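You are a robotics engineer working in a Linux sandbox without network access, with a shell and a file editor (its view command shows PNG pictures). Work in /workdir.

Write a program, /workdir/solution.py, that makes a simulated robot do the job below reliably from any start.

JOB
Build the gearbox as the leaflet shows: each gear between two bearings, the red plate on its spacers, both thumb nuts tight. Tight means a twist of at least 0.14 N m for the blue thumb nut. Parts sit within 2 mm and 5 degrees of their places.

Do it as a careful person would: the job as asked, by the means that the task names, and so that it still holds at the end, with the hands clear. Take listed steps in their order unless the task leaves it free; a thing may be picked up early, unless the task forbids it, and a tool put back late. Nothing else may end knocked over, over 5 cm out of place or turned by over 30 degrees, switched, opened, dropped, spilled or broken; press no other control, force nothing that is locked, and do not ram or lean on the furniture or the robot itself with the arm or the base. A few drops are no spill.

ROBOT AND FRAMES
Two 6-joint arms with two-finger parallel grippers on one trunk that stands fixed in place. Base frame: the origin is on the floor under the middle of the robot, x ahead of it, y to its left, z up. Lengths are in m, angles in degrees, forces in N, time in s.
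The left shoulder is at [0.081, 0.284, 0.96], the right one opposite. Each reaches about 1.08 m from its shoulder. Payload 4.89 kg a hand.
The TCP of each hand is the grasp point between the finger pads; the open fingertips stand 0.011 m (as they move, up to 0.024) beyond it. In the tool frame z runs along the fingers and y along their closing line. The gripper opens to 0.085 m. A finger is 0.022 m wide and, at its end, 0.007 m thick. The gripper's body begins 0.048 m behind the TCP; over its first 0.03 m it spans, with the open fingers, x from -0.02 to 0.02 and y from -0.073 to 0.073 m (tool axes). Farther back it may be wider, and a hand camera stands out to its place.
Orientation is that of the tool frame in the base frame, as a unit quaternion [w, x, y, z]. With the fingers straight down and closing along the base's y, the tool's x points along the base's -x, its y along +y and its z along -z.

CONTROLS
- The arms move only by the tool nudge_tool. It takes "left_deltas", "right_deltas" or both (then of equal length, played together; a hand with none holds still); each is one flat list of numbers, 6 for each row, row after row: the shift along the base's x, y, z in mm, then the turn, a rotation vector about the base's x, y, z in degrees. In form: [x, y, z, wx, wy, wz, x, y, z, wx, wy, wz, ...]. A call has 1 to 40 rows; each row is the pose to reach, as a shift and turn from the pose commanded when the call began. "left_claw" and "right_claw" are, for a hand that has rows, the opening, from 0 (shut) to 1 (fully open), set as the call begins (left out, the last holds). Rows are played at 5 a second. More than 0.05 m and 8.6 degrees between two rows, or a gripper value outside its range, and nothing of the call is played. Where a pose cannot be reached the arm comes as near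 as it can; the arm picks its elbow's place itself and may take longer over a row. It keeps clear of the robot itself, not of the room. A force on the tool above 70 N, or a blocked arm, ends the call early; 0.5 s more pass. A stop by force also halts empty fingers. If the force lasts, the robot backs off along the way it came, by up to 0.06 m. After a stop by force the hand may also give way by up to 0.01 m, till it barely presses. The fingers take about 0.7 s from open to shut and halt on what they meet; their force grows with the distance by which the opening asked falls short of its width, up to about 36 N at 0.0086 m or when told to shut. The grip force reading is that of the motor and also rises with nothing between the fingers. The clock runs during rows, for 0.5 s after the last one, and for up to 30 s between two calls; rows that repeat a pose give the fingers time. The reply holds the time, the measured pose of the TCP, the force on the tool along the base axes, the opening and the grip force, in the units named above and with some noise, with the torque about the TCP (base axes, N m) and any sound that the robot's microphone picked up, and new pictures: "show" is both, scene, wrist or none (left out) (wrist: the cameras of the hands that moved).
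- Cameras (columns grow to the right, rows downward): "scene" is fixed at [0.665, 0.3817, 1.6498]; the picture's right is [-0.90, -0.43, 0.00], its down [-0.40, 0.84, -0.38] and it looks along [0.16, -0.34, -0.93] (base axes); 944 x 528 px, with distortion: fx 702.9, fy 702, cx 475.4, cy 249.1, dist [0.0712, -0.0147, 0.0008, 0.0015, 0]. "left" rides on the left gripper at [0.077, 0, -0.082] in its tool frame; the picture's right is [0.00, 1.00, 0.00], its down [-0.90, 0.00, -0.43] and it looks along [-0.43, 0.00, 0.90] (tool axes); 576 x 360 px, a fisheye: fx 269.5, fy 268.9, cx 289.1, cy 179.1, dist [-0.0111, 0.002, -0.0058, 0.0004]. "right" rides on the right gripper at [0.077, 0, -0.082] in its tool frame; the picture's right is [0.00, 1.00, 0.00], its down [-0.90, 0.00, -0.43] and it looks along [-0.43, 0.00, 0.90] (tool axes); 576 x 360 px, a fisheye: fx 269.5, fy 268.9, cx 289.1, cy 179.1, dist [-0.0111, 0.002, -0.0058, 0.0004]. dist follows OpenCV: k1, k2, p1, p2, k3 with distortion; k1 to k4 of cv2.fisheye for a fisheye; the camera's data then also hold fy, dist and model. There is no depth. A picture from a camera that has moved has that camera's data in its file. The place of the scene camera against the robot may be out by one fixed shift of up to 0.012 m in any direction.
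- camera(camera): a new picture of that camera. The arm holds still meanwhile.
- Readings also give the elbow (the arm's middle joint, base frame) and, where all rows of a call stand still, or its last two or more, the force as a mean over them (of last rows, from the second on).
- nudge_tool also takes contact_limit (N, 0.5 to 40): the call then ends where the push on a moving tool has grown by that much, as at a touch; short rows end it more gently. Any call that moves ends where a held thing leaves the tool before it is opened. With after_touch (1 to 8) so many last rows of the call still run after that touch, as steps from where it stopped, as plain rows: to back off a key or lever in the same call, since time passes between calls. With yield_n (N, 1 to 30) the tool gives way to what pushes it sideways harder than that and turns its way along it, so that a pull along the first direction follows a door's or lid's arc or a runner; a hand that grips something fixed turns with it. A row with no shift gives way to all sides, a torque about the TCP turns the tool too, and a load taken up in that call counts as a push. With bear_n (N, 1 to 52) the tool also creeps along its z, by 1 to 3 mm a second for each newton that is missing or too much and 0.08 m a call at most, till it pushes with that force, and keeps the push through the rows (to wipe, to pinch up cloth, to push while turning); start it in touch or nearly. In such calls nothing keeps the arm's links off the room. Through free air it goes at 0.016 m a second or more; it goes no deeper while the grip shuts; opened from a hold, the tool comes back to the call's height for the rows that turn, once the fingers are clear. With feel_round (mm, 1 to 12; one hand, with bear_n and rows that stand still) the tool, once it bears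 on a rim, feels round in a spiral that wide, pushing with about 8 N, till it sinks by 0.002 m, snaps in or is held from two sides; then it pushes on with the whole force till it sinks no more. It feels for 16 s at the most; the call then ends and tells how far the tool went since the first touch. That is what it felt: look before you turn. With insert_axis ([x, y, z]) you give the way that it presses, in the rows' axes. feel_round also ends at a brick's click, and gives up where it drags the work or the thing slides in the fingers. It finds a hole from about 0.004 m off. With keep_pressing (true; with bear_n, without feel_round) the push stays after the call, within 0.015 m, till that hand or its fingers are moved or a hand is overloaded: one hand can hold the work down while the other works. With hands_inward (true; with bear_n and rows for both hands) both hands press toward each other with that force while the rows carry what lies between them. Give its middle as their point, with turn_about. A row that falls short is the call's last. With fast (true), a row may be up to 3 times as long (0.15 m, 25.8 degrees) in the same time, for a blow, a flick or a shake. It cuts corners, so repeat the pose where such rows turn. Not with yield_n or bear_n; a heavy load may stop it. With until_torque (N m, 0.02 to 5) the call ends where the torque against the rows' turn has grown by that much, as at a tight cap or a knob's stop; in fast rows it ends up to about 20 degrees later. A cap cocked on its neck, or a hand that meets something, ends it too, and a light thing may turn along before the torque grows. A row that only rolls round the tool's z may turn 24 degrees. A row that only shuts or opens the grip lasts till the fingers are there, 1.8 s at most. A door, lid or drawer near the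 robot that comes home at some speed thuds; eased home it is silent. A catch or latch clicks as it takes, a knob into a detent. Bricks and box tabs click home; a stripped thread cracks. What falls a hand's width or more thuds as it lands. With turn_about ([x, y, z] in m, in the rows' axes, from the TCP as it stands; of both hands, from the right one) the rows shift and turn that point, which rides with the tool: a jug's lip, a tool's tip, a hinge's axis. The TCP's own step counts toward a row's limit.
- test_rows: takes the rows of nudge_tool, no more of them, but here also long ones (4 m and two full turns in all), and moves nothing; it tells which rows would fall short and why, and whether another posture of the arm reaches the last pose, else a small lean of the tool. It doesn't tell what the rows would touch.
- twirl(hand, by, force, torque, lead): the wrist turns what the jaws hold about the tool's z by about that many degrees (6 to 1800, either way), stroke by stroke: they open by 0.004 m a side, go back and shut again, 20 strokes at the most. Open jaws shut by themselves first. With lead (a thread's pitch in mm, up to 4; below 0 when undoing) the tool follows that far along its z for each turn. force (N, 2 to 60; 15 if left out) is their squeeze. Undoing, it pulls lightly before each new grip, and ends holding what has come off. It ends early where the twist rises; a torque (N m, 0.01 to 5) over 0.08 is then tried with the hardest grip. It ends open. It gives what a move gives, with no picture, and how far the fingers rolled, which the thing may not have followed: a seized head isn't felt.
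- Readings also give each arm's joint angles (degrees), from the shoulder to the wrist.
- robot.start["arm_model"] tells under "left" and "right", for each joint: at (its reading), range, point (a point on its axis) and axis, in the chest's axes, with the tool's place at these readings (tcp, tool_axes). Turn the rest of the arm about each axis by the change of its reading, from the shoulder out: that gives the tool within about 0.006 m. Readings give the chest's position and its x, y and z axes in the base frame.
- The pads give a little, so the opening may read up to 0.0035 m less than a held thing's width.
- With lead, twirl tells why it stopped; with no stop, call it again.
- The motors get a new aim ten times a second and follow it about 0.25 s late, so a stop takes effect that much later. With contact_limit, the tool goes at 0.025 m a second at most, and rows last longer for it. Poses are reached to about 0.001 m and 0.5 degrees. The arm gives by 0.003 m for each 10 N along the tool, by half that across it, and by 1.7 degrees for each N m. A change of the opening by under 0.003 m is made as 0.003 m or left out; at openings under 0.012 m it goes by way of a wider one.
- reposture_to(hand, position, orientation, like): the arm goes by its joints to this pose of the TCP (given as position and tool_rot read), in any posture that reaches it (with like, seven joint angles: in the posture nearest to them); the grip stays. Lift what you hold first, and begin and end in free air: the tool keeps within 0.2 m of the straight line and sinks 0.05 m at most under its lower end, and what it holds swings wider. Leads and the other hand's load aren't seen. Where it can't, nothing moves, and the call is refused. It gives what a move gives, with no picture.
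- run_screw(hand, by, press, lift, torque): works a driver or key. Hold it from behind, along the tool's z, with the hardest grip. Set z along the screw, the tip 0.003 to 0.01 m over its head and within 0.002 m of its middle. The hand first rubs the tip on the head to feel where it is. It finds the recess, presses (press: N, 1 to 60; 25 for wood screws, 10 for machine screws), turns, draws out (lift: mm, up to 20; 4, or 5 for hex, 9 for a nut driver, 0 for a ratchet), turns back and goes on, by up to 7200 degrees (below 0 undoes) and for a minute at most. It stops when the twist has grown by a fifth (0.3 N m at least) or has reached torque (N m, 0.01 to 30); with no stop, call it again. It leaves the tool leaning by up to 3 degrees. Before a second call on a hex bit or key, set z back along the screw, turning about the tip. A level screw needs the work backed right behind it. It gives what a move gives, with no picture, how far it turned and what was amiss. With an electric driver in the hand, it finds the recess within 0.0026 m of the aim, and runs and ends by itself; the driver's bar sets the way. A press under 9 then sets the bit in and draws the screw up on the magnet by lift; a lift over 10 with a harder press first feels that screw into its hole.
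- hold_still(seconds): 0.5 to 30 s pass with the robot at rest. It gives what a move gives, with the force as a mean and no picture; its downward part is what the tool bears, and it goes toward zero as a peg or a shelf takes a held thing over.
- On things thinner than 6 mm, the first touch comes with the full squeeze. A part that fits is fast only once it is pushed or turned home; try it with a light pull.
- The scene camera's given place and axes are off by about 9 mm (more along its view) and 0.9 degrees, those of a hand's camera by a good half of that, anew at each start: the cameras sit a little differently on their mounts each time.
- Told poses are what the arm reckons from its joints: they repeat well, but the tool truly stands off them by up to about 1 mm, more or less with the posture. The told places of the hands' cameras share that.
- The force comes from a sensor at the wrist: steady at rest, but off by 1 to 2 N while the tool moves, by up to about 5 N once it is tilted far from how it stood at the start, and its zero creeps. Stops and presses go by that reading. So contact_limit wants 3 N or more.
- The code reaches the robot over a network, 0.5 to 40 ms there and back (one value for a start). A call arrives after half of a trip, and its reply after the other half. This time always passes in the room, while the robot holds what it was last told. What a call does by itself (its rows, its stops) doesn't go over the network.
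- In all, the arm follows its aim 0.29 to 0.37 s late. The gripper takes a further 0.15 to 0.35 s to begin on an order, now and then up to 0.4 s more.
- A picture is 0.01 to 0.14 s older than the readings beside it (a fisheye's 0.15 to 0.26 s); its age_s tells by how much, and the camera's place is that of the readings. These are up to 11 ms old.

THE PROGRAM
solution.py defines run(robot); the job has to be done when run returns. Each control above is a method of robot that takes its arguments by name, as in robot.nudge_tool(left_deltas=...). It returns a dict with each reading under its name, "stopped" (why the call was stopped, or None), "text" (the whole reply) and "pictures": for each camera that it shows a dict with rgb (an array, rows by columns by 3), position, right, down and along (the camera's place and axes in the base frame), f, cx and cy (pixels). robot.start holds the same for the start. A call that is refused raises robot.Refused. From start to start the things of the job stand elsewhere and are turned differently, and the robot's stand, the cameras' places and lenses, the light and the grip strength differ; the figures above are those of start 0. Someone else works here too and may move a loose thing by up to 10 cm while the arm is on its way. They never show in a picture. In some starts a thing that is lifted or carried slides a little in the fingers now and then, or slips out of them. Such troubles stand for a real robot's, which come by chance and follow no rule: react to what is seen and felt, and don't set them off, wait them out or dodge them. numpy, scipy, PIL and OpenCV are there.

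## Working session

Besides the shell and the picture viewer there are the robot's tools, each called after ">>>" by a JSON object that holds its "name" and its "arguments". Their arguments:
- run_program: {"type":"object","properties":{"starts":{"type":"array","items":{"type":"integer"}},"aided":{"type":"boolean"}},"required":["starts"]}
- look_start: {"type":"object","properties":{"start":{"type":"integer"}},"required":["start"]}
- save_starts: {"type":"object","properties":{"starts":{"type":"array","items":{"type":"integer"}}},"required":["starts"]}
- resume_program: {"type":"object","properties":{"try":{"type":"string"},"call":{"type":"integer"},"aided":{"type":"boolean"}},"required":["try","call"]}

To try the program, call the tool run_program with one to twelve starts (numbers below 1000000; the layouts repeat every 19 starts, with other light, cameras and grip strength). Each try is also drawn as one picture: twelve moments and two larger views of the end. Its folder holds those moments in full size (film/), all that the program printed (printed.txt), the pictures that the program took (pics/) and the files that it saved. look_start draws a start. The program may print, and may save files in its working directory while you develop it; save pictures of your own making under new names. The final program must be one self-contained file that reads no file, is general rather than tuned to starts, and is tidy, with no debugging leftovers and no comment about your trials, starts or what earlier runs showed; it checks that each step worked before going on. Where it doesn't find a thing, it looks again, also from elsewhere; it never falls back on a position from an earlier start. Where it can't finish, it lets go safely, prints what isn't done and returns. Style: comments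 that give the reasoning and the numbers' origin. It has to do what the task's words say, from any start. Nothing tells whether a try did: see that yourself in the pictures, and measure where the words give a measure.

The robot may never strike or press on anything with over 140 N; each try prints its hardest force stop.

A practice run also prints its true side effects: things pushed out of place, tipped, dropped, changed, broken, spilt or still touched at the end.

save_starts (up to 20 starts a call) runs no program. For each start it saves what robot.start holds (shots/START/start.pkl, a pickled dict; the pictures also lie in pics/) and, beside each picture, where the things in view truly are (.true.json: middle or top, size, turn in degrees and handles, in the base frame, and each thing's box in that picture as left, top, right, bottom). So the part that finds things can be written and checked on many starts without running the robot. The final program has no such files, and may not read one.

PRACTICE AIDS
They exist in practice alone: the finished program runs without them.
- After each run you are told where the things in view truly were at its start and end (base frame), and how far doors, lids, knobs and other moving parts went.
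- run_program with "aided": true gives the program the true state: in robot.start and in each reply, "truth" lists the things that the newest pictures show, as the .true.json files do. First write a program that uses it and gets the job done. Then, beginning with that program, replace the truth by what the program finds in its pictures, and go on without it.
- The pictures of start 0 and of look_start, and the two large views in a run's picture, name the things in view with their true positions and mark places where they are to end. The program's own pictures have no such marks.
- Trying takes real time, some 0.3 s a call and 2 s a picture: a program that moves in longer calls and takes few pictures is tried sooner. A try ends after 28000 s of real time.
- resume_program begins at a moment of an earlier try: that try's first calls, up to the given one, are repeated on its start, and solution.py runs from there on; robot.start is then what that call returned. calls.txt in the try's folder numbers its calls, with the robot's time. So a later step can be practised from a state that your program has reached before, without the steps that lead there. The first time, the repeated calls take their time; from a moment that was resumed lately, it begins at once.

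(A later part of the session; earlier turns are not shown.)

```bash
cd /workdir; cat src/20_kit.py
```

```text
# ---------------------------------------------------------------- the kit (sizes measured on its parts)

def column(x, y, radius, bottom, top):
    """Corners of an upright prism around a circle (mm)."""
    ring = radius * heading(np.arange(16) * np.pi / 8) + [x, y, 0]
    return MM * np.vstack([ring + bottom * UP, ring + top * UP])


class Flat:
    """A plate-like thing.  Its frame lies in the middle of its top face, y along its length.
    wall: the height of the side under its first outline, where that has the top's colour."""

    def __init__(self, name, edges, blocks=(), radius=None, usual=None, wall=0.0):
        self.name, self.rows, self.blocks = name, np.vstack(edges), blocks
        self.radius, self.usual = radius, usual  # as for Round
        self.walls = wall * (np.arange(len(self.rows)) < len(edges[0]))

    def edges(self, eye):
        """Where a wall faces the eye, its foot is the edge that shows."""
        rows = self.rows.copy()
        rows[:, 2] -= self.walls * (np.sum(rows[:, OUTWARD] * (eye - rows[:, POINT]), 1) > 0)
        return rows


class Round:
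    """A turned part.  Its frame lies in the middle of its body, z along its axis.  Sizes in mm.

    body: radius and half height of the cylinder that is gripped.
    stub: radius, bottom and top of a shaft or collar.
    rims: silhouettes of cylinders as they show in a cue: radius, bottom, top, cue, weight.
    rings: circles on the upper end: radius, height, cue, weight.
    under: those on the lower end, if the part has a right way up.
    usual: what match() gives for a clear sight of it.
    """

    def __init__(self, name, body, rims, rings, usual, stub=None, under=None):
        self.name, self.usual, self.either_way = name, usual, under is None
        self.radius, self.half = mm(*body)
        cylinders = [(body[0], -body[1], body[1])] + [stub] * bool(stub)
        self.cylinders = MM * np.array(cylinders)
        self.blocks = [column(0, 0, *cylinder) for cylinder in cylinders]
        self.rims = [(mm(r, bottom, top), circle(np.zeros(3), r * MM, cue, weight))
                     for r, bottom, top, cue, weight in rims]
        self.ends = [[circle(h * MM * UP, r * MM, cue, weight) for r, h, cue, weight in end]
                     for end in (rings, under or [(r, -h, *rest) for r, h, *rest in rings])]

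    def edges(self, eye):
        aside, bearing = np.hypot(*eye[:2]), np.arctan2(eye[1], eye[0])
        slant = np.arctan2(aside, abs(eye[2]))
        rows = list(self.ends[int(eye[2] < 0)]) if slant < 70 * DEG else []
        for (radius, bottom, top), ring in self.rims:
            # A face's edge is silhouette where just one of face and wall is seen.
            rim = [ring[(ring[:, OUTWARD] @ eye > radius) != (face * (eye[2] - z) > 0)] + z * np.eye(11)[2]
                   for face, z in ((1, top), (-1, bottom))]
            count = int((top - bottom) * np.sin(slant) / (2.5 * MM))
            if aside > radius and count:
                heights = bottom + (np.arange(count) + 0.5) / count * (top - bottom)
                rim += [outline(radius * out + np.outer(heights, UP), UP, out, *ring[0, CUE:])
                        for out in heading(bearing + np.arccos(radius / aside) * np.array([-1, 1]))]
            rim = np.vstack(rim)
            if radius < self.radius - 2 * MM:  # a collar or shaft shows only beside the body
                level = (eye[2] - np.sign(top) * self.half) / (eye[2] - rim[:, 2:3] + 1e-9)
                rim = rim[np.linalg.norm((eye + level * (rim[:, POINT] - eye))[:, :2], axis=1) > self.radius]
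            rows.append(rim)
        return np.vstack(rows)

    def rest_height(self, axis=UP):
        """Height of its frame over a level surface that the part touches."""
        return (self.cylinders[:, :1] * np.hypot(axis[0], axis[1]) - self.cylinders[:, 1:] * axis[2]).max()


class Thing:
    """One of a kind, and where it is.  belief: how credible the find is, on the scale of quality()."""

    def __init__(self, kind, centre, frame):
        self.kind, self.centre, self.frame, self.belief = kind, centre, frame, 1.0

    def point(self, local):
        return self.centre + local @ self.frame.T

    def is_over(self, other, middle, half):
        """Whether its centre is over a rectangle that is given in the other's frame."""
        return bool(np.all(np.abs((self.centre - other.point(middle)) @ other.frame)[:2] < half))

    def blocks(self):
        return [self.point(block) for block in self.kind.blocks]

    def floor(self):
        """The point under a round part's middle, as low as its lowest point."""
        return self.centre - self.kind.rest_height(self.frame[:, 2]) * UP

    def squared(self):
        """The same, turned to stand or lie level, whichever is nearer."""
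        swing = swing_to(self.frame[:, 2])
        excess = wrap(4 * np.linalg.norm(swing)) / 4
        return Thing(self.kind, self.centre, turn(-excess * unit(swing)) @ self.frame)

    def quality(self, views):
        """How well the views bear it out: 1 is usual, and an outline put anywhere gets up to a half."""
        return match(views, self.kind, self.centre, self.frame) / self.kind.usual

    def is_like(self, other):
        return self.kind is other.kind and np.linalg.norm(self.centre - other.centre) < self.kind.radius


def shaft_ends(radius, cue, weight):
    return [(radius, 9, 16, cue, weight), (radius, -16, -9, cue, weight)]


SMALL_BEARING = Round("small bearing", (11, 4), [(11, -4, 4, ANY, 0.3)],
                      [(8.9, 4, WARM, 1), (5.8, 4, WARM, -1)], 0.72)
LARGE_BEARING = Round("large bearing", (14, 4), [(14, -4, 4, ANY, 0.3)],
                      [(11.9, 4, WARM, -1), (7.8, 4, WARM, 1)], 0.75)
SMALL_GEAR = Round("small gear", (13.5, 6), [(14.2, -6, 6, WARM, -1), *shaft_ends(4, BUSY, -0.4)],
                   [(1.8, 16, LIGHT, 0.6), (5.8, 6.5, WARM, 1)], 0.72, stub=(4, -16, 16))
# The medium gear has the board's colour, and shows by its teeth.
MEDIUM_GEAR = Round("medium gear", (18.5, 6),
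                    [(21.2, -6, 6, BUSY, -1), (19.3, -6, 6, ANY, 1), *shaft_ends(4, BUSY, -1)],
                    [(1.8, 16, LIGHT, 1.5), (6, 6, LIGHT, 1), (6.3, 6, BUSY, -1), (17, 6, BUSY, 1),
                     (18.7, 6, ANY, 1)], 0.39, stub=(4, -16, 16))
# The large gear is dark, but a lamp's sheen can make it brighter than the board.
LARGE_GEAR = Round("large gear", (26.5, 6),
                   [(27.4, -6, 6, LIGHT, 0.5), (27.4, -6, 6, ANY, 0.5), *shaft_ends(5.6, ANY, 1)],
                   [(2.9, 16, LIGHT, 1), (5.9, 16, LIGHT, -1)], 0.63, stub=(6, -16, 16))
SPACER = Round("spacer", (7, 14), [(6.7, -14, 14, LIGHT, 1)], [(3.1, 14, LIGHT, 0.7)], 0.74)
NUT = Round("thumb nut", (11, 5), [(10.9, -5, 5, LIGHT, 0.6), (10.6, -5, 5, WARM, 0.6), (6.2, -9, -5, WARM, 1.5)],
            [(3, 5, LIGHT, 1)], 0.75, stub=(6.2, -9, 5), under=[(3, -9, LIGHT, 1), (6.2, -9, ANY, 0.3)])

SHAFTS = {"large": -32.5, "medium": 12.9, "small": 45.75}  # mm along the base plate
POSTS, POST_HEIGHT = (-76, 76), 49
POCKETS = [(y, 14 if size == "large" else 11) for size, y in SHAFTS.items()]  # place, radius

BOARD_TOP, BOARD_THICKNESS = 0.748, 8 * MM  # the height is a first guess; a touch measures it
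BOARD = Flat("board", [rectangle(mm(150, 280), 5 * MM, WARM, step=0.012)],
             [box((-150, 150), (-280, 280), (-8, 0))])
# Built into the board: rails under the red plate, stands for the gears, pegs for the spacers.
FIXTURES = Flat("fixtures", [BOARD.rows],
                [box((-115, -55), (y - 4, y + 4), (0, 8)) for y in (-62, 62)]
                + [column(85, y, r, 0, 10) for y, r in ((-170, 10), (155, 8), (225, 8))]
                + [column(-75, y, 2.5, 0, 14) for y in (-160, -220)])
TITLE = mm(-138, 195, 0), mm(14, 78)  # printed on it: middle and half size


def wedge(half_width):
    """Steps that cover a card which stands on the y axis and leans back at 65 degrees."""
    return [box((h / 2.15, 280), (-half_width, half_width), [h + 4]) for h in range(0, 280, 4)]


def card_edge(start, end, outward):
    """An edge of white card against the table's wood, in both cues that show it."""
    points = np.linspace(mm(*start), mm(*end), int(np.linalg.norm(np.subtract(end, start)) / 10))
    along = unit(points[-1] - points[0])
    return np.vstack([outline(points, along, outward, WARM), outline(points, along, outward, LIGHT, -1)])


# The leaflet is an A3 card.  Its frame lies in the middle of its foot, on the table.
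LEAFLET_FOOT = Flat("leaflet", [card_edge((0, -205, 0), (0, 205, 0), (-1, 0, 0))])
LEAFLET = Flat("leaflet", [LEAFLET_FOOT.rows, *[card_edge((2, 210 * side, 4), (65, 210 * side, 140), (0, side, 0))
                                                for side in (-1, 1)]], wedge(215), usual=0.45)
# Until it has been seen, it might stand anywhere behind the board.
UNSEEN_LEAFLET = Flat("leaflet", [LEAFLET.rows], wedge(900))

BASE_THICKNESS = 8 * MM
SCREW_SPOTS = MM * grid((-24, 24), (-66, 66), [0.5])
SCREW = Flat("screw", [circle(np.zeros(3), 2.6 * MM, LIGHT)])
SCREWS = [circle(spot, 2.6 * MM, LIGHT) for spot in SCREW_SPOTS]
BASE = Flat("base plate",
            [rectangle(mm(33, 88), 12 * MM, ANY), *SCREWS,
             *[circle(mm(0, y, 3), (r + 3) * MM, ANY) for y, r in POCKETS]],
            [box((-33, 33), (-88, 88), (-8, 0)), *[column(0, y, r + 4, 0, 3.5) for y, r in POCKETS],
             *[column(0, y, 3.5, 0, POST_HEIGHT) for y in POSTS]])

# For aiming: only the screws and the long sides, which look the same from either end.
BASE_MARKS = Flat("base plate", [*SCREWS, BASE.rows[np.abs(BASE.rows[:, 0]) == 33 * MM][::3]], usual=0.6)

PLATE_TOP = 37  # over the base plate, when it lies on the spacers
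PLATE = Flat("red plate",
             [rectangle(mm(22, 88), 12 * MM, RED, -1),
              *[circle(mm(0, y, 0), (r - 2.3) * MM, RED) for y, r in POCKETS],
              *[circle(mm(0, y, 0), 3.6 * MM, RED) for y in POSTS]],
             [box((-22, 22), (-88, 88), (-9, 0))], radius=22 * MM, usual=0.7, wall=9 * MM)


# ---------------------------------------------------------------- what stands where

class Terrain:
    """A height map, one cell a millimetre, of the table and the things given."""

    ORIGIN, CELLS = np.array([0.35, -0.8]), (950, 1600)

    def __init__(self, board, things):
        # Hands travel above this height, 8 mm over a nut that sits loose on its post.
        self.floor = board.centre[2] + BASE_THICKNESS + (POST_HEIGHT + 16) * MM
        self.heights = np.full(self.CELLS, board.centre[2] - BOARD_THICKNESS, np.float32)
        # Keep out well behind and beside the board, where a wall or other things may stand.
        blocks = [board.point(box(xs, ys, [300])) for xs, ys in (
            ((360, 900), (-900, 900)), ((-200, 900), (500, 900)), ((-200, 900), (-500, -900)))]
        blocks += [block for thing in (board, *things) for block in thing.blocks()]
        for block in sorted(blocks, key=lambda b: b[:, 2].max()):
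            cells = np.int32(np.round((block[:, :2] - self.ORIGIN) / MM))[:, ::-1].copy()
            cv2.fillConvexPoly(self.heights, cv2.convexHull(cells), float(block[:, 2].max()))
        self.grown = {0: self.heights}

    def height(self, points, margin=0):
        """The highest top within margin (whole mm) of each point."""
        if margin not in self.grown:
            disc = cv2.getStructuringElement(cv2.MORPH_ELLIPSE, (2 * margin + 1,) * 2)
            self.grown[margin] = cv2.dilate(self.heights, disc)
        cells = np.int32((points[..., :2] - self.ORIGIN) / MM + 0.5).clip(0, np.array(self.CELLS) - 1)
        return self.grown[margin][cells[..., 0], cells[..., 1]]

    def gap(self, points, margin):
        """Least height of the points over the map, taken over the last but one axis."""
        return (points[..., 2] - self.height(points, margin)).min(-1)


# ---------------------------------------------------------------- finding parts

def leaning(tilt, count):
    """Frames whose axes lean by tilt degrees, towards so many sides."""
    return list(turn(tilt * DEG * heading(np.arange(count) * 2 * np.pi / count)))


# How a loose part may lie, in steps of about 15 degrees.
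UPRIGHT, UPSIDE_DOWN, LYING = leaning(0, 1), leaning(180, 1), leaning(90, 24)
PROPPED = [frame for tilt, count in ((15, 6), (30, 12), (45, 17), (60, 20), (75, 23))
           for frame in leaning(tilt, count)]


def nearest_views(views, point, count=4):
    return sorted((view for view in views if view.shows(point)),
                  key=lambda view: np.linalg.norm(view.eye - point))[:count]


def scan(views, kind, centre, frame, shifts):
    """A coarse match() for many shifts of one pose."""
    total, seen = np.zeros(len(shifts)), 5.0
    for view in views:
        probe = Probe(view, kind, centre, frame)
        moved = view.project(centre + shifts) - view.project(centre)
        total += probe.agreement(moved[:, None], soft=True).sum(1)
        seen += probe.seen
    return total / seen


def locate(views, kind, floor):
    """The round part that rests within about 12 mm of floor and best explains the views, and how
    well.  A less likely way to lie has to fit clearly better than a likelier one."""
    shifts = MM * grid(range(-12, 13, 2), range(-12, 13, 2), (-8, -4, 0, 4, 8))

    def best(frames, freedoms):
        tries = []
        for frame in frames:
            centre = floor + kind.rest_height(frame[:, 2]) * UP
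            scores = scan(views, kind, centre, frame, shifts)
            tries.append((scores.max(), centre + shifts[scores.argmax()], frame))
        tries.sort(key=lambda t: -t[0])
        parts = [Thing(kind, *refine(views, kind, centre, frame, freedoms)) for _, centre, frame in tries[:4]]
        return max(((part, part.quality(views)) for part in parts), key=lambda pair: pair[1])

    part, quality = best(UPRIGHT, FREE[:3])
    if not kind.either_way:
        others = [(UPSIDE_DOWN, FREE[:3]), (LYING, LEVEL), (PROPPED + [f @ DOWN for f in PROPPED], FREE)]
    else:
        others = [(LYING[:12], LEVEL), (UPRIGHT + PROPPED, FREE)] if quality < 0.9 else [(UPRIGHT, FREE)]
    for frames, freedoms in others:
        other, better = best(frames, freedoms)
        if better > quality + 0.08:
            part, quality = other, better
    return part, quality


def candidates(views, kind, frames, middles, ground):
    """Where, within 3 cm of the middles, the part most seems to rest in one of the frames, best
    first.  It rests on the ground, or at the middle's own height where that is greater."""
    tile = MM * grid(np.arange(-28.75, 30, 2.5), np.arange(-28.75, 30, 2.5), [0])
    spots, scores = [], []
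    for middle in middles:
        points, near = middle + tile, nearest_views(views, middle)
        points[:, 2] = np.maximum(ground.height(points), middle[2])
        spots.append(points)
        scores.append(np.max([scan(near, kind, middle + kind.rest_height(frame[:, 2]) * UP, frame, points - middle)
                              for frame in frames], 0))
    spots, scores = np.vstack(spots), np.concatenate(scores)
    while scores.max() > 0:
        spot = spots[scores.argmax()]
        yield spot
        scores[np.linalg.norm((spots - spot)[:, :2], axis=1) < kind.radius + 6 * MM] = 0


def locate_held(view, part):
    """The part in the fingers, given how it was gripped.  Between the pads it can only slide in
    their plane and swing about the closing line; a slide along the line of sight does not show."""
    closing = view.frame[:, 1]
    across = unit(np.cross(closing, part.centre - view.eye))
    freedoms = np.array([[*across, 0, 0, 0], [0, 0, 0, *closing]])
    shifts = np.outer(np.arange(-12, 12.5, 0.5) * MM, across)
    tries = []
    for swing in np.arange(-45, 46, 5) * DEG:
        frame = turn(swing * closing) @ part.frame
        scores = scan([view], part.kind, part.centre, frame, shifts)
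        tries.append((scores.max(), part.centre + shifts[scores.argmax()], frame))
    tries.sort(key=lambda t: -t[0])
    first, *others = [Thing(part.kind, *refine([view], part.kind, centre, frame, freedoms))
                      for _, centre, frame in [(0, part.centre, part.frame), *tries[:3]]]
    best = max(others, key=lambda thing: thing.quality([view]))
    return best if best.quality([view]) > first.quality([view]) + 0.15 else first
```

```bash
cd /workdir; cat src/30_arm.py src/40_plan.py
```

```text
# ---------------------------------------------------------------- one arm

TOUCH = 6.0  # N: well over the 2 N that the wrist's sensor is off by while it moves


def width_of(hold):
    """How far apart the pads are on a part, given in the tool frame: across it or on its ends."""
    return 2 * (hold.kind.half if abs(hold.frame[1, 2]) > 0.9 else hold.kind.radius)


class Arm:
    """Moves one hand to absolute poses, knows what it can reach and takes its pictures."""

    def __init__(self, robot, name):
        self.robot, self.name = robot, name
        self.side = 1 if name == "left" else -1
        self.offset = np.zeros(3)  # added to its readings, so that both arms agree on places
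        self.held = None  # the part in the fingers, as a Thing in the tool frame
        self._measure_links(robot.start)
        self._read(robot.start)
        # The camera in the tool frame: as told for now, calibrated later.
        told = robot.start["pictures"][name]
        axes = self.frame.T @ np.array([told["right"], told["down"], told["along"]]).T
        self.camera_axes = Rotation.from_matrix(axes).as_matrix()
        self.camera_at = self.frame.T @ (np.array(told["position"]) - self.place)

    def _measure_links(self, start):
        model = start["arm_model"][self.name]
        point, axis = np.array(model["point"]), np.array(model["axis"])
        across = axis[1]

        def flat(v):
            return np.linalg.norm(v - (v @ across) * across)

        self.shoulder = point[0] + start["chest position"]
        self.stretch = flat(point[3] - point[1]) + flat(point[4] - point[3])
        self.sidestep = (point[5] - point[0]) @ across
        self.wrist_link = abs((point[6] - point[5]) @ axis[5])
        self.hand_length = abs((np.array(model["tcp"]) - point[5]) @ axis[6])

    def _read(self, reply):
        w, x, y, z = reply[self.name + "_tool_rot"]
        self.place = reply[self.name + "_position"] + self.offset
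        self.frame = Rotation.from_quat([x, y, z, w]).as_matrix()
        self.opening, self.squeeze = reply[self.name + "_finger_gap"], reply[self.name + "_grip_force"]
        self.reply = reply

    def _call(self, control, **options):
        """Use one of the robot's controls.  Returns why it stopped early, or None."""
        try:
            self._read(control(**options))
        except self.robot.Refused as why:
            raise Trouble(f"a call for the {self.name} arm was refused: {why}") from why
        return self.reply["stopped"]

    def posture(self, place, frame):
        """Shoulder pan, wrist roll, spare reach and the wrist's joints for (stacks of) poses."""
        along = frame[..., 2]
        outer = place - self.hand_length * along
        rel = outer - self.shoulder
        pan = (np.arctan2(rel[..., 1], rel[..., 0])
               - np.arcsin(self.sidestep / np.hypot(rel[..., 0], rel[..., 1])))
        across = heading(pan + np.pi / 2)
        link = unit(np.cross(along, across))
        inner = outer - self.wrist_link * link
        forearm = inner - self.sidestep * across
        spare = self.stretch - np.linalg.norm(forearm - self.shoulder, axis=-1)
        spare = np.where(np.abs(np.sum(along * across, -1)) < 0.94, spare, -1.0)  # wrist singularity
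        roll = np.arctan2(np.sum(frame[..., 1] * link, -1), -np.sum(frame[..., 0] * link, -1))
        return pan, -roll, spare, np.stack([outer, inner, forearm], -2)

    def spare_reach(self, place, frame):
        """How far the elbow is from straight (m); negative too beyond the roll joint's range."""
        _, roll, spare, _ = self.posture(place, frame)
        return np.where(np.abs(roll) < 165 * DEG, spare, -1.0)

    def clearance(self, terrain, place, frame):
        """Height over the terrain of the hand's body and of the wrist, whose joints are 65 mm round."""
        wrist = self.posture(place, frame)[3]
        return np.minimum(terrain.gap(carried(HAND, place, frame), 12), terrain.gap(wrist, 12) - 0.065)

    def _unwound(self, place, frame):
        """Yaw and swing, with the yaw counted the way that the roll joint has to go."""
        pan, roll, _, _ = self.posture(place, frame)
        yaw, swing = yaw_and_swing(frame)
        return pan + roll + wrap(yaw - pan - roll), swing

    def leg(self, start, end, step):
        """Poses from start to end, eased at both ends and within a row's limits."""
        (yaw0, swing0), (yaw1, swing1) = self._unwound(*start), self._unwound(*end)
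        angle = np.linalg.norm(swing1 - swing0) + abs(yaw1 - yaw0)
        count = int(max(1, np.ceil(np.linalg.norm(end[0] - start[0]) / step - 1e-6),
                        np.ceil(angle / (8.3 * DEG))))
        speeds = np.r_[0.5, np.ones(count - 1), 0.5] if count > 2 and step > 0.01 else np.ones(count)
        return [(start[0] + s * (end[0] - start[0]),
                 tool_frame(yaw0 + s * (yaw1 - yaw0), swing0 + s * (swing1 - swing0)))
                for s in np.cumsum(speeds) / speeds.sum()]

    def move(self, *stops, step=0.045, settle=0, opening=None, show="none", **options):
        """Go through (place, frame) stops in straight legs, in as few calls as the limits allow.
        Rows count from the measured pose, so each move makes up for what the last one missed."""
        poses, last = [], (self.place, self.frame)
        for stop in stops:
            poses += [last] * bool(poses) + self.leg(last, stop, step)
            last = stop
        poses += [last] * settle
        claw = {} if opening is None else {self.name + "_claw": float(min(opening / FULL_OPENING, 1))}
        while poses:
            rows = [np.r_[(p - self.place) / MM, turn_between(self.frame, f) / DEG] for p, f in poses[:40]]
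            rows = list(itertools.takewhile(lambda row: np.linalg.norm(row[3:]) < 168, rows))
            poses = poses[len(rows):]
            if self._call(self.robot.nudge_tool, show="none" if poses else show, **claw, **options,
                          **{self.name + "_deltas": np.ravel(rows).tolist()}):
                break
        return self.reply["stopped"]

    def go(self, *stops, **options):
        """As move, where nothing should be met."""
        stopped = self.move(*stops, **options)
        if stopped:
            raise Trouble(f"the {self.name} arm was stopped: {stopped}")

    def ease(self, place, frame):
        """Go among the parts, slowly enough to give up at a light touch."""
        if (self.move((place, frame), step=5 * MM, settle=1, contact_limit=TOUCH)
                or np.linalg.norm(self.place - place) > 2.5 * MM):
            raise Trouble(f"the {self.name} hand did not get there: {self.reply['stopped'] or 'it met something'}")

    def feel(self, place, frame):
        """Go down until something is touched, and tell how far above place that was.
        The contact limit acts only when the aim is some 5 mm past the touch, a firm push.
        Near place the aim stays shallower, and a touch shows as the hand falling short of it."""
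        for depth in mm(2.5, 5, 7.5):
            stopped = self.move((place - depth * UP, frame), step=MM, contact_limit=TOUCH)
            rise = (self.place - place)[2]
            if stopped:
                break
            if rise + depth > 1.2 * MM:  # in free air poses are reached to about 1 mm
                self.go((self.place + (rise + depth) * UP, self.frame))  # takes the push off
                break
        return rise

    def grip(self, opening):
        self.go((self.place, self.frame), opening=opening, settle=1)

    def grips(self, hold):
        """Whether the shut fingers have the width of that hold, which reads up to 3.5 mm too small."""
        return -4.5 * MM < self.opening - width_of(hold) < 2 * MM

    def look(self, *stops, **options):
        """Go there and take a picture; two still rows let it catch up with the readings."""
        self.go(*stops, settle=2, show="wrist", **options)
        return View(self.reply["pictures"][self.name], self)

    def screw(self, turns, pitch, **options):
        """Turn what is between the fingers, a turn to a call at most.
        Tells whether it ended because the torque asked for was reached."""
        calls, place, frame = int(np.ceil(abs(turns))), self.place, self.frame
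        for _ in range(calls):
            stopped = self._call(self.robot.twirl, hand=self.name, by=float(360 * turns / calls),
                                 lead=float(np.sign(turns) * pitch / MM), **options)
            if "torque" in (stopped or ""):
                return True
            # The hand wanders by half a millimetre in a turn, and would take the work along.
            self.go((np.r_[place[:2], self.place[2]], frame))
        return False

    def correct(self, by):
        self.offset, self.place = self.offset + by, self.place + by

    def in_hand(self):
        """The held part in the base frame."""
        return Thing(self.held.kind, self.place + self.frame @ self.held.centre, self.frame @ self.held.frame)

    def lifted(self, place, frame, floor):
        """The same pose, raised until the hand and what it holds are above floor."""
        points = np.vstack([HAND, *finger_blocks(0.02), *finger_blocks(FULL_OPENING),
                            *(self.held.blocks() if self.held else [])])
        return place + max(0.0, floor - carried(points, place, frame)[:, 2].min()) * UP, frame

    def route(self, terrain, place, frame):
        """Stops that lead up over the parts, across, and to just above the pose.  If the straight way
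        swings the hand into something or out of reach, it goes higher or nearer the body."""
        floor = terrain.floor
        start, end = self.lifted(self.place, self.frame, floor), self.lifted(place, frame, floor)
        for rise, back in (0, 0), (0.03, 0), (0.03, 0.04), (0.06, 0.06), (0.1, 0.1):
            vias = [(p + rise * UP - back * unit(p - self.shoulder), f) for p, f in (start, end)]
            poses = self.leg(*vias, 0.02)
            places, frames = np.array([p for p, _ in poses]), np.array([f for _, f in poses])
            if (all(self.lifted(p, f, floor - 5 * MM)[0][2] == p[2] for p, f in poses)
                    and self.posture(places, frames)[2].min() > 0
                    and self.clearance(terrain, places, frames).min() > 0):
                break
        stops, last = [], (self.place, self.frame)
        for stop in start, *vias, end:
            if np.linalg.norm(stop[0] - last[0]) > MM or not np.allclose(stop[1], last[1]):
                stops.append(stop)
                last = stop
        return stops[:-1] + [end]

    def viewpoint(self, terrain, target, yaws, distance=0.17, slant=25 * DEG, tilt=0.0):
        """A pose from which the camera sees target, at the first of the yaws that serves.
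        The fingers lean away from the shoulder as far as the reach demands."""
        ray = np.array([-np.sin(slant), 0, np.cos(slant)])
        outward = np.cross(heading(self.posture(target, DOWN)[0]), UP)
        for more, yaw in itertools.product(np.arange(0, 50, 5) * DEG, yaws):
            frame = tool_frame(yaw, outward * (tilt + more))
            place, _ = self.lifted(target - frame @ (self.camera_at + distance * ray), frame, terrain.floor)
            if self.spare_reach(place, frame) > 0.01 and self.clearance(terrain, place, frame) > 0:
                return place, frame
        return None


def calibrate(arm, views, guess, felt):
    """Find how the camera really sits on the hand, from the base plate's four screws as seen from
    several sides.  guess is within 3 cm of the plate; felt tells that its height is exact."""
    yaw, sightings = yaw_of(guess.frame), []
    for view in views:
        base, _ = find_flat(view, BASE, guess.centre, (0.03, 0.03), yaw + np.arange(-3, 4) * DEG,
                            MM, rises=mm(-16, -8, 0, 8, 16), freedoms=FREE)
        for spot in SCREW_SPOTS:
            pose = refine([view], SCREW, base.point(spot), base.frame, SLIDING)
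            if match([view], SCREW, *pose) > 0.25:
                sightings.append((view, spot, view.project(pose[0])))
    told_at, told_axes = arm.camera_at, arm.camera_axes

    def base_for(x):
        """x holds the camera's shift and turn, then the plate's shift and yaw, in mm and degrees."""
        return Thing(BASE, guess.centre + x[6:9] * MM, turn((yaw + x[9] * DEG) * UP))

    def misses(x):
        """Pixel errors; then the told mount, trusted to about 5 mm and half a degree."""
        arm.camera_at, arm.camera_axes = told_at + x[:3] * MM, told_axes @ turn(x[3:6] * DEG)
        errors = [view.project(base_for(x).point(spot)) - pixel for view, spot, pixel in sightings]
        return np.r_[np.ravel(errors), x[:3] / 30, x[3:6] / 3, x[8] * 5 * felt]

    x = least_squares(misses, np.zeros(10), loss="soft_l1", f_scale=0.4).x
    errors = np.linalg.norm(misses(x)[:2 * len(sightings)].reshape(-1, 2), axis=1)
    if np.sum(errors < 1.2) < 3 * len(views):  # a good fit leaves 0.3 pixels; a post may hide one screw
        arm.camera_at, arm.camera_axes = told_at, told_axes
        raise Trouble("the base plate's screws were not seen well enough")
    return base_for(x)


# ---------------------------------------------------------------- choosing a grip

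# A step of the leaflet.  y and z: where the part's frame ends, in mm on the base plate.
# engage: how many mm above that it first meets what it goes onto.
# slack: within so many mm of home it is past all that it can land on, and may be let go.
# grips, best first: a point so many mm up from the fingertips goes so many mm over that frame.
Step = collections.namedtuple("Step", "kind y z engage slack grips")

BEARINGS = {"large": LARGE_BEARING, "medium": SMALL_BEARING, "small": SMALL_BEARING}
# The medium gear goes in first: it has a neighbour on either side, 0.4 and 0.9 mm away.
GEARS = {"medium": MEDIUM_GEAR, "small": SMALL_GEAR, "large": LARGE_GEAR}
STEPS = (
    # The pocket's rim reaches to a lower bearing's middle.  The fingertips go just past that, or
    # their rounded ends might ride up over it; they land on the rim, and it drops the last 1 mm.
    [Step(kind, SHAFTS[size], 4, 4, 2.7, ((3, 2.5),)) for size, kind in BEARINGS.items()]
    + [Step(kind, SHAFTS[size], 17, 12, 3, ((6, 0.5), (4, 2), (0, 1))) for size, kind in GEARS.items()]
    + [Step(kind, SHAFTS[size], 30, 7, 2, ((4, 2.5), (2, 2.3))) for size, kind in BEARINGS.items()]
    + [Step(SPACER, y, 14, POST_HEIGHT, 35, ((8, 4), (4, 6), (-0.5, 1))) for y in POSTS]
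    + [Step(PLATE, 0, PLATE_TOP, POST_HEIGHT - 28, 2.5, ((5, -4), (4, -2.5)))]
    # A nut drops 6 mm down the post before it meets the thread, and then takes six turns.
    + [Step(NUT, y, POST_HEIGHT + 3, 6, 3, ((6, 1.5), (3, 1.5), (0, 1))) for y in POSTS])

# A pose of the tool at a part.  early: how far above it the fingertips may land on something.
Stance = collections.namedtuple("Stance", "cost hold place frame opening early")
# Two stances with one hold.  final: the goal is the part's place in the gearbox, not a halt on the way.
Plan = collections.namedtuple("Plan", "cost arm pick put goal final")
NOWHERE = Stance(np.inf, None, None, DOWN, None, None)
SPOT = Round("spot", (0, 0), [], [], None)  # to hold it is to put the shut fingertips on it


@functools.lru_cache(maxsize=None)
def finger_points(width, opening):
    """The space that the fingers sweep between these openings: pads closely, linkage coarsely."""
    wide, shut = finger_blocks(opening), finger_blocks(width)
    return np.vstack([spread(block, 4 * MM) for block in (*wide[:4], *shut[:2])]
                     + [spread(block, 9 * MM) for block in wide[4:]])


def hold_for(kind, lean, bite, at, aside=0, spin=0):
    """A part in the tool frame, aside mm off the pads' middle.  With a positive lean (degrees) the
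    camera's side of the hand is raised."""
    frame = (turn(spin * DEG * UP) @ DOWN @ turn([0, lean * DEG, 0])).T
    return Thing(kind, tip_reach(2 * kind.radius) * UP + mm(aside, 0, -bite) - at * MM * frame[:, 2], frame)


def firm_holds(step):
    """Holds that are fit for putting the part in, with their costs.  Leaning the hand about its
    closing line gains reach and lets it set a lying part upright."""
    return [(abs(lean) / 8 + rank, hold_for(step.kind, lean, *grip, spin=spin))
            for lean in range(-30, 91, 5) for rank, grip in enumerate(step.grips)
            for spin in ((-90, 90) if step.kind is PLATE else (0,))]


def awkward_holds(step):
    """Holds that only serve to fetch a part out of a corner or to turn it over: from any side, near
    an end of it, with a corner of the pads, or on both its ends if no shaft stands out."""
    kind = step.kind
    if kind is PLATE:
        return [(cost + abs(y) / 20, Thing(PLATE, hold.point(mm(0, y, 0)), hold.frame))
                for cost, hold in firm_holds(step) if cost < 5 for y in range(-75, 76, 15)]
    end, holds = kind.half / MM - 1.5, []
    for bite, aside in itertools.product((5.5, 3.5), (0, 5, -5, 8.5, -8.5)):
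        cost = abs(aside) / 4 + (bite < 5)
        holds += [(cost + (at != 0), hold_for(kind, lean, bite, at, aside)) for at in (0, end, -end)
                  for lean in (range(-90, 91, 15) if kind.either_way else range(-165, 181, 15))]
        if len(kind.cylinders) == 1:
            centre = tip_reach(2 * kind.half) * UP + mm(aside, 0, -bite)
            holds.append((cost, Thing(kind, centre, turn([np.pi / 2, 0, 0]))))
    return holds


def best_stance(arm, terrain, hold, thing, spares, earlies=(0.0,), square=False):
    """The roomiest tool pose that has the held part where thing is.  A round part may be turned
    about its axis.  spares: how much wider than it the fingers open."""
    frames = thing.frame[None]
    if isinstance(hold.kind, Round):
        axis = thing.frame[:, 2]
        level = np.arctan2(axis[1], axis[0])  # start from a turn with a level closing line
        frames = (turn(np.arccos(np.clip(axis[2], -1, 1)) * heading(level + np.pi / 2))
                  @ turn(np.outer(level + np.arange(0, 360, 10) * DEG, UP)))
        if hold.kind.either_way:
            frames = np.vstack([frames, frames @ DOWN])
    tools = frames @ hold.frame.T
    places = thing.centre - tools @ hold.centre
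    lift = terrain.floor - np.vstack(thing.blocks())[:, 2].min()
    spare = np.minimum(arm.spare_reach(places, tools), arm.spare_reach(places + lift * UP, tools))
    usable = (spare > 4 * MM) & (tools[:, 2, 2] < -0.25)
    places, tools, spare = places[usable], tools[usable], spare[usable]
    # A bent elbow, little roll and a level closing line are better; so is closing across the
    # base plate, where its ends and screws are in sight.
    costs = (0.7 * (spare < 0.015) + 0.15 * np.abs(arm.posture(places, tools)[1])
             + 4 * np.abs(tools[:, 2, 1]) + square * 2 * np.abs(tools[:, :, 1] @ thing.frame[:, 1]))
    costs[arm.clearance(terrain, places, tools) < 5 * MM] = np.inf
    best, width = NOWHERE, width_of(hold)
    for (narrow, spare), early in itertools.product(enumerate(spares), earlies):
        points = carried(finger_points(width, width + spare), places + early * UP, tools)
        room = np.select([terrain.gap(points, margin) > 0.7 * MM for margin in (7, 4, 2)], [0, 1, 3], np.inf)
        total = costs + room + narrow + 0.5 * early / MM
        if len(total) and total.min() < best.cost:
            i = total.argmin()
            best = Stance(total[i], hold, places[i], tools[i], width + spare, early)
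    return best


def best_plan(arms, terrain, holds, part, goals, final):
    """The best way to take part to one of the goals with one of the holds.  If there is none,
    the plan's stances are NOWHERE, and it only names the arm that is nearer."""
    nearer = max(arms, key=lambda arm: arm.posture(part.centre, DOWN)[2])
    best, earlies = Plan(np.inf, nearer, NOWHERE, NOWHERE, None, False), mm(0, 1.5) if final else mm(0, 2, 5)
    for cost, hold in sorted(holds, key=lambda pair: pair[0]):
        for arm, cost in zip(arms, (cost, cost + 0.3)):  # changing arms takes time
            pick = best_stance(arm, terrain, hold, part, mm(12, 6, 3)) if cost < best.cost else NOWHERE
            for goal in goals if cost + pick.cost < best.cost else []:
                put = best_stance(arm, terrain, hold, goal, mm(7), earlies, final)
                if cost + pick.cost + put.cost < best.cost:
                    best = Plan(cost + pick.cost + put.cost, arm, pick, put, goal, final)
    return best


def free_spots(arms, terrain, board, count=3):
    """Bare places on the board with room for the fingers, within the reach of both arms if may be."""
    bare = np.abs(terrain.heights - board.centre[2]) < 0.5 * MM
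    room = cv2.distanceTransform(np.uint8(bare), cv2.DIST_L2, 3) * MM
    spots = board.point(MM * grid(range(-120, 121, 10), range(-250, 251, 10), [0]))
    cells = np.int32((spots[:, :2] - terrain.ORIGIN) / MM)
    reach = np.min([arm.posture(spots + 0.1 * UP, DOWN[None])[2] for arm in arms], 0)
    merit = np.minimum(room[cells[:, 0], cells[:, 1]], 0.045) + 0.3 * np.minimum(reach, 0.03)
    for _ in range(count):
        spot = spots[merit.argmax()]
        merit[np.linalg.norm(spots - spot, axis=1) < 0.06] = -np.inf
        yield spot
```

```bash
cd /workdir; wc -l search_b.txt; tail -60 runs/042_start59/events.txt | cut -c1-220; cat /tmp/bash_jobs.1000/807864f19022/rc
```

```text
69 search_b.txt
648 2120   call right ['fingers rolled: 113.0', 'strokes: 3', 'stopped: the twist at the wrist rose to the torque asked for'] [ 0.8654 -0.0242  0.8249] [-0.03, 0.23, -0.02]
650 2125  base [-0.8   1.81] [876.18  53.31] yaw -7.37 
654 2132  feel -4.4 lat [-0.3 -0.3] [1.1, 0.4, 0.7] 
659 2182   call right ['fingers rolled: -360.0', 'strokes: 5'] [ 0.8657 -0.0251  0.8245] [-0.09, 0.24, 0.0]
661 2212   call right ['fingers rolled: 324.0', 'strokes: 4'] [ 0.8659 -0.0252  0.8238] [-0.09, 0.16, -0.01]
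663 2229   call right ['fingers rolled: 36.0', 'strokes: 2', 'stopped: the twist at the wrist rose to the torque asked for'] [ 0.8659 -0.0236  0.8228] [-0.13, 0.09, -0.01]
664 2230 PRINT trouble: the thumb nut did not screw down
667 2234  base [-1.25  0.14] [874.93  53.46] yaw -7.61 
671 2242  feel -4.1 lat [0.1 0.2] [2.4, -0.1, 0.2] 
676 2259   call right ['fingers rolled: 9.0', 'strokes: 2', 'stopped: the twist at the wrist rose to the torque asked for'] [ 0.866  -0.023   0.8234] [-0.07, 0.19, 0.0]
678 2262  base [-1.52  0.34] [873.41  53.79] yaw -6.65 
682 2270  feel -4.0 lat [ 0.2 -0.4] [1.8, 0.2, 0.0] 
687 2316   call right ['fingers rolled: -360.0', 'strokes: 4'] [ 0.8679 -0.0251  0.8236] [-0.14, 0.19, -0.01]
689 2336   call right ['fingers rolled: 264.0', 'strokes: 3'] [ 0.8633 -0.0244  0.8236] [-0.15, 0.21, -0.02]
691 2355   call right ['fingers rolled: 93.0', 'strokes: 3', 'stopped: the twist at the wrist rose to the torque asked for'] [ 0.8652 -0.0216  0.8242] [-0.2, 0.22, -0.01]
694 2363  base [22.92 -5.14] [896.33  48.65] yaw -29.46 
698 2372  feel -4.0 lat [0.3 0.1] [2.1, 0.8, 0.2] 
703 2423   call right ['fingers rolled: -360.0', 'strokes: 5'] [ 0.8603 -0.02    0.8244] [-0.05, 0.27, -0.01]
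705 2444   call right ['fingers rolled: 264.0', 'strokes: 3'] [ 0.8605 -0.0191  0.8235] [-0.1, 0.21, -0.01]
707 2463   call right ['fingers rolled: 110.0', 'strokes: 3', 'stopped: the twist at the wrist rose to the torque asked for'] [ 0.8593 -0.0197  0.8238] [-0.02, 0.2, -0.01]
709 2466  base [0.64 1.52] [896.97  50.17] yaw -28.13 
713 2474  feel -3.9 lat [-0.1 -0.1] [2.0, 0.4, 0.8] 
718 2524   call right ['fingers rolled: -360.0', 'strokes: 5'] [ 0.8608 -0.0206  0.8249] [-0.09, 0.31, -0.01]
720 2543   call right ['fingers rolled: 276.0', 'strokes: 3'] [ 0.8582 -0.0188  0.8246] [-0.14, 0.16, 0.01]
722 2563   call right ['fingers rolled: 109.0', 'strokes: 3', 'stopped: the twist at the wrist rose to the torque asked for'] [ 0.8577 -0.0178  0.8244] [-0.05, 0.16, 0.0]
723 2564 PRINT trouble: the thumb nut did not screw down
727 2575  base [-1.68  0.1 ] [895.29  50.28] yaw -29.43 
731 2584  feel -4.0 lat [0.1 0.7] [1.9, 1.1, 1.4] 
736 2601   call right ['fingers rolled: 1.0', 'strokes: 2', 'stopped: the twist at the wrist rose to the torque asked for'] [ 0.8599 -0.017   0.8245] [-0.08, 0.27, -0.01]
738 2604  base [-2.11 -1.02] [893.18  49.25] yaw -27.02 
743 2612  feel -4.1 lat [-0.4  0.1] [1.3, 0.0, 3.9] NO TOUCH
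748 2658   call right ['fingers rolled: -360.0', 'strokes: 4'] [ 0.8599 -0.0181  0.8249] [-0.13, 0.23, 0.0]
750 2678   call right ['fingers rolled: 252.0', 'strokes: 3'] [ 0.8596 -0.0188  0.8246] [-0.08, 0.26, 0.01]
752 2696   call right ['fingers rolled: 83.0', 'strokes: 3', 'stopped: the twist at the wrist rose to the torque asked for'] [ 0.8601 -0.0186  0.8247] [-0.03, 0.17, 0.01]
754 2701  base [ 0.38 -0.28] [893.56  48.98] yaw -27.08 
758 2709  feel -4.2 lat [-0.3  0.1] [1.4, 0.8, 1.0] 
763 2759   call right ['fingers rolled: -360.0', 'strokes: 5'] [ 0.8598 -0.0194  0.8244] [-0.15, 0.15, 0.0]
765 2788   call right ['fingers rolled: 312.0', 'strokes: 4', 'stopped: the twist at the wrist rose to the torque asked for'] [ 0.8601 -0.0192  0.8241] [-0.1, 0.13, -0.01]
767 2792  base [ 2.56 -1.04] [896.12  47.93] yaw -28.30 
771 2799  feel -4.0 lat [-0.1 -0.4] [0.9, 0.6, 1.7] 
776 2849   call right ['fingers rolled: -360.0', 'strokes: 5'] [ 0.8615 -0.0205  0.8254] [-0.13, 0.17, 0.02]
778 2869   call right ['fingers rolled: 264.0', 'strokes: 3'] [ 0.8606 -0.0197  0.8246] [-0.07, 0.22, 0.02]
780 2887   call right ['fingers rolled: 81.0', 'strokes: 3', 'stopped: the twist at the wrist rose to the torque asked for'] [ 0.8604 -0.0201  0.8245] [-0.07, 0.26, 0.0]
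781 2888 PRINT trouble: the thumb nut did not screw down
784 2895  base [1.17 0.24] [897.29  48.18] yaw -28.14 
788 2902  feel -4.0 lat [0.1 0.2] [1.6, 1.2, 1.4] 
793 2920   call right ['fingers rolled: 1.0', 'strokes: 2', 'stopped: the twist at the wrist rose to the torque asked for'] [ 0.8629 -0.02    0.8236] [-0.18, 0.23, 0.01]
795 2924  base [-3.06 -0.27] [894.22  47.9 ] yaw -26.96 
799 2931  feel -4.0 lat [0.2 0. ] [0.7, 0.3, 0.8] 
804 2982   call right ['fingers rolled: -360.0', 'strokes: 5'] [ 0.8606 -0.0212  0.8249] [0.02, 0.2, 0.0]
806 3002   call right ['fingers rolled: 264.0', 'strokes: 3'] [ 0.8606 -0.0204  0.8245] [-0.09, 0.24, 0.0]
808 3022   call right ['fingers rolled: 122.0', 'strokes: 3', 'stopped: the twist at the wrist rose to the torque asked for'] [ 0.8614 -0.0212  0.8247] [-0.07, 0.2, 0.01]
810 3026  base [-0.09 -1.06] [894.14  46.84] yaw -25.97 
814 3034  feel -4.1 lat [-0.3 -0.1] [1.1, 0.7, 1.1] 
819 3081   call right ['fingers rolled: -360.0', 'strokes: 4'] [ 0.8621 -0.0216  0.8241] [-0.14, 0.23, 0.02]
821 3101   call right ['fingers rolled: 252.0', 'strokes: 3'] [ 0.8615 -0.0223  0.8242] [-0.14, 0.25, 0.02]
823 3120   call right ['fingers rolled: 108.0', 'strokes: 3', 'stopped: the twist at the wrist rose to the torque asked for'] [ 0.8616 -0.0221  0.8238] [-0.17, 0.3, 0.01]
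825 3123  base [ 2.61 -0.29] [896.74  46.55] yaw -27.18 
829 3130  feel -4.3 lat [0.5 0.4] [1.3, 0.3, 0.2] 
834 3180   call right ['fingers rolled: -360.0', 'strokes: 5'] [ 0.863  -0.0229  0.8245] [-0.09, 0.17, 0.01]cat: /tmp/bash_jobs.1000/807864f19022/rc: No such file or directory
```

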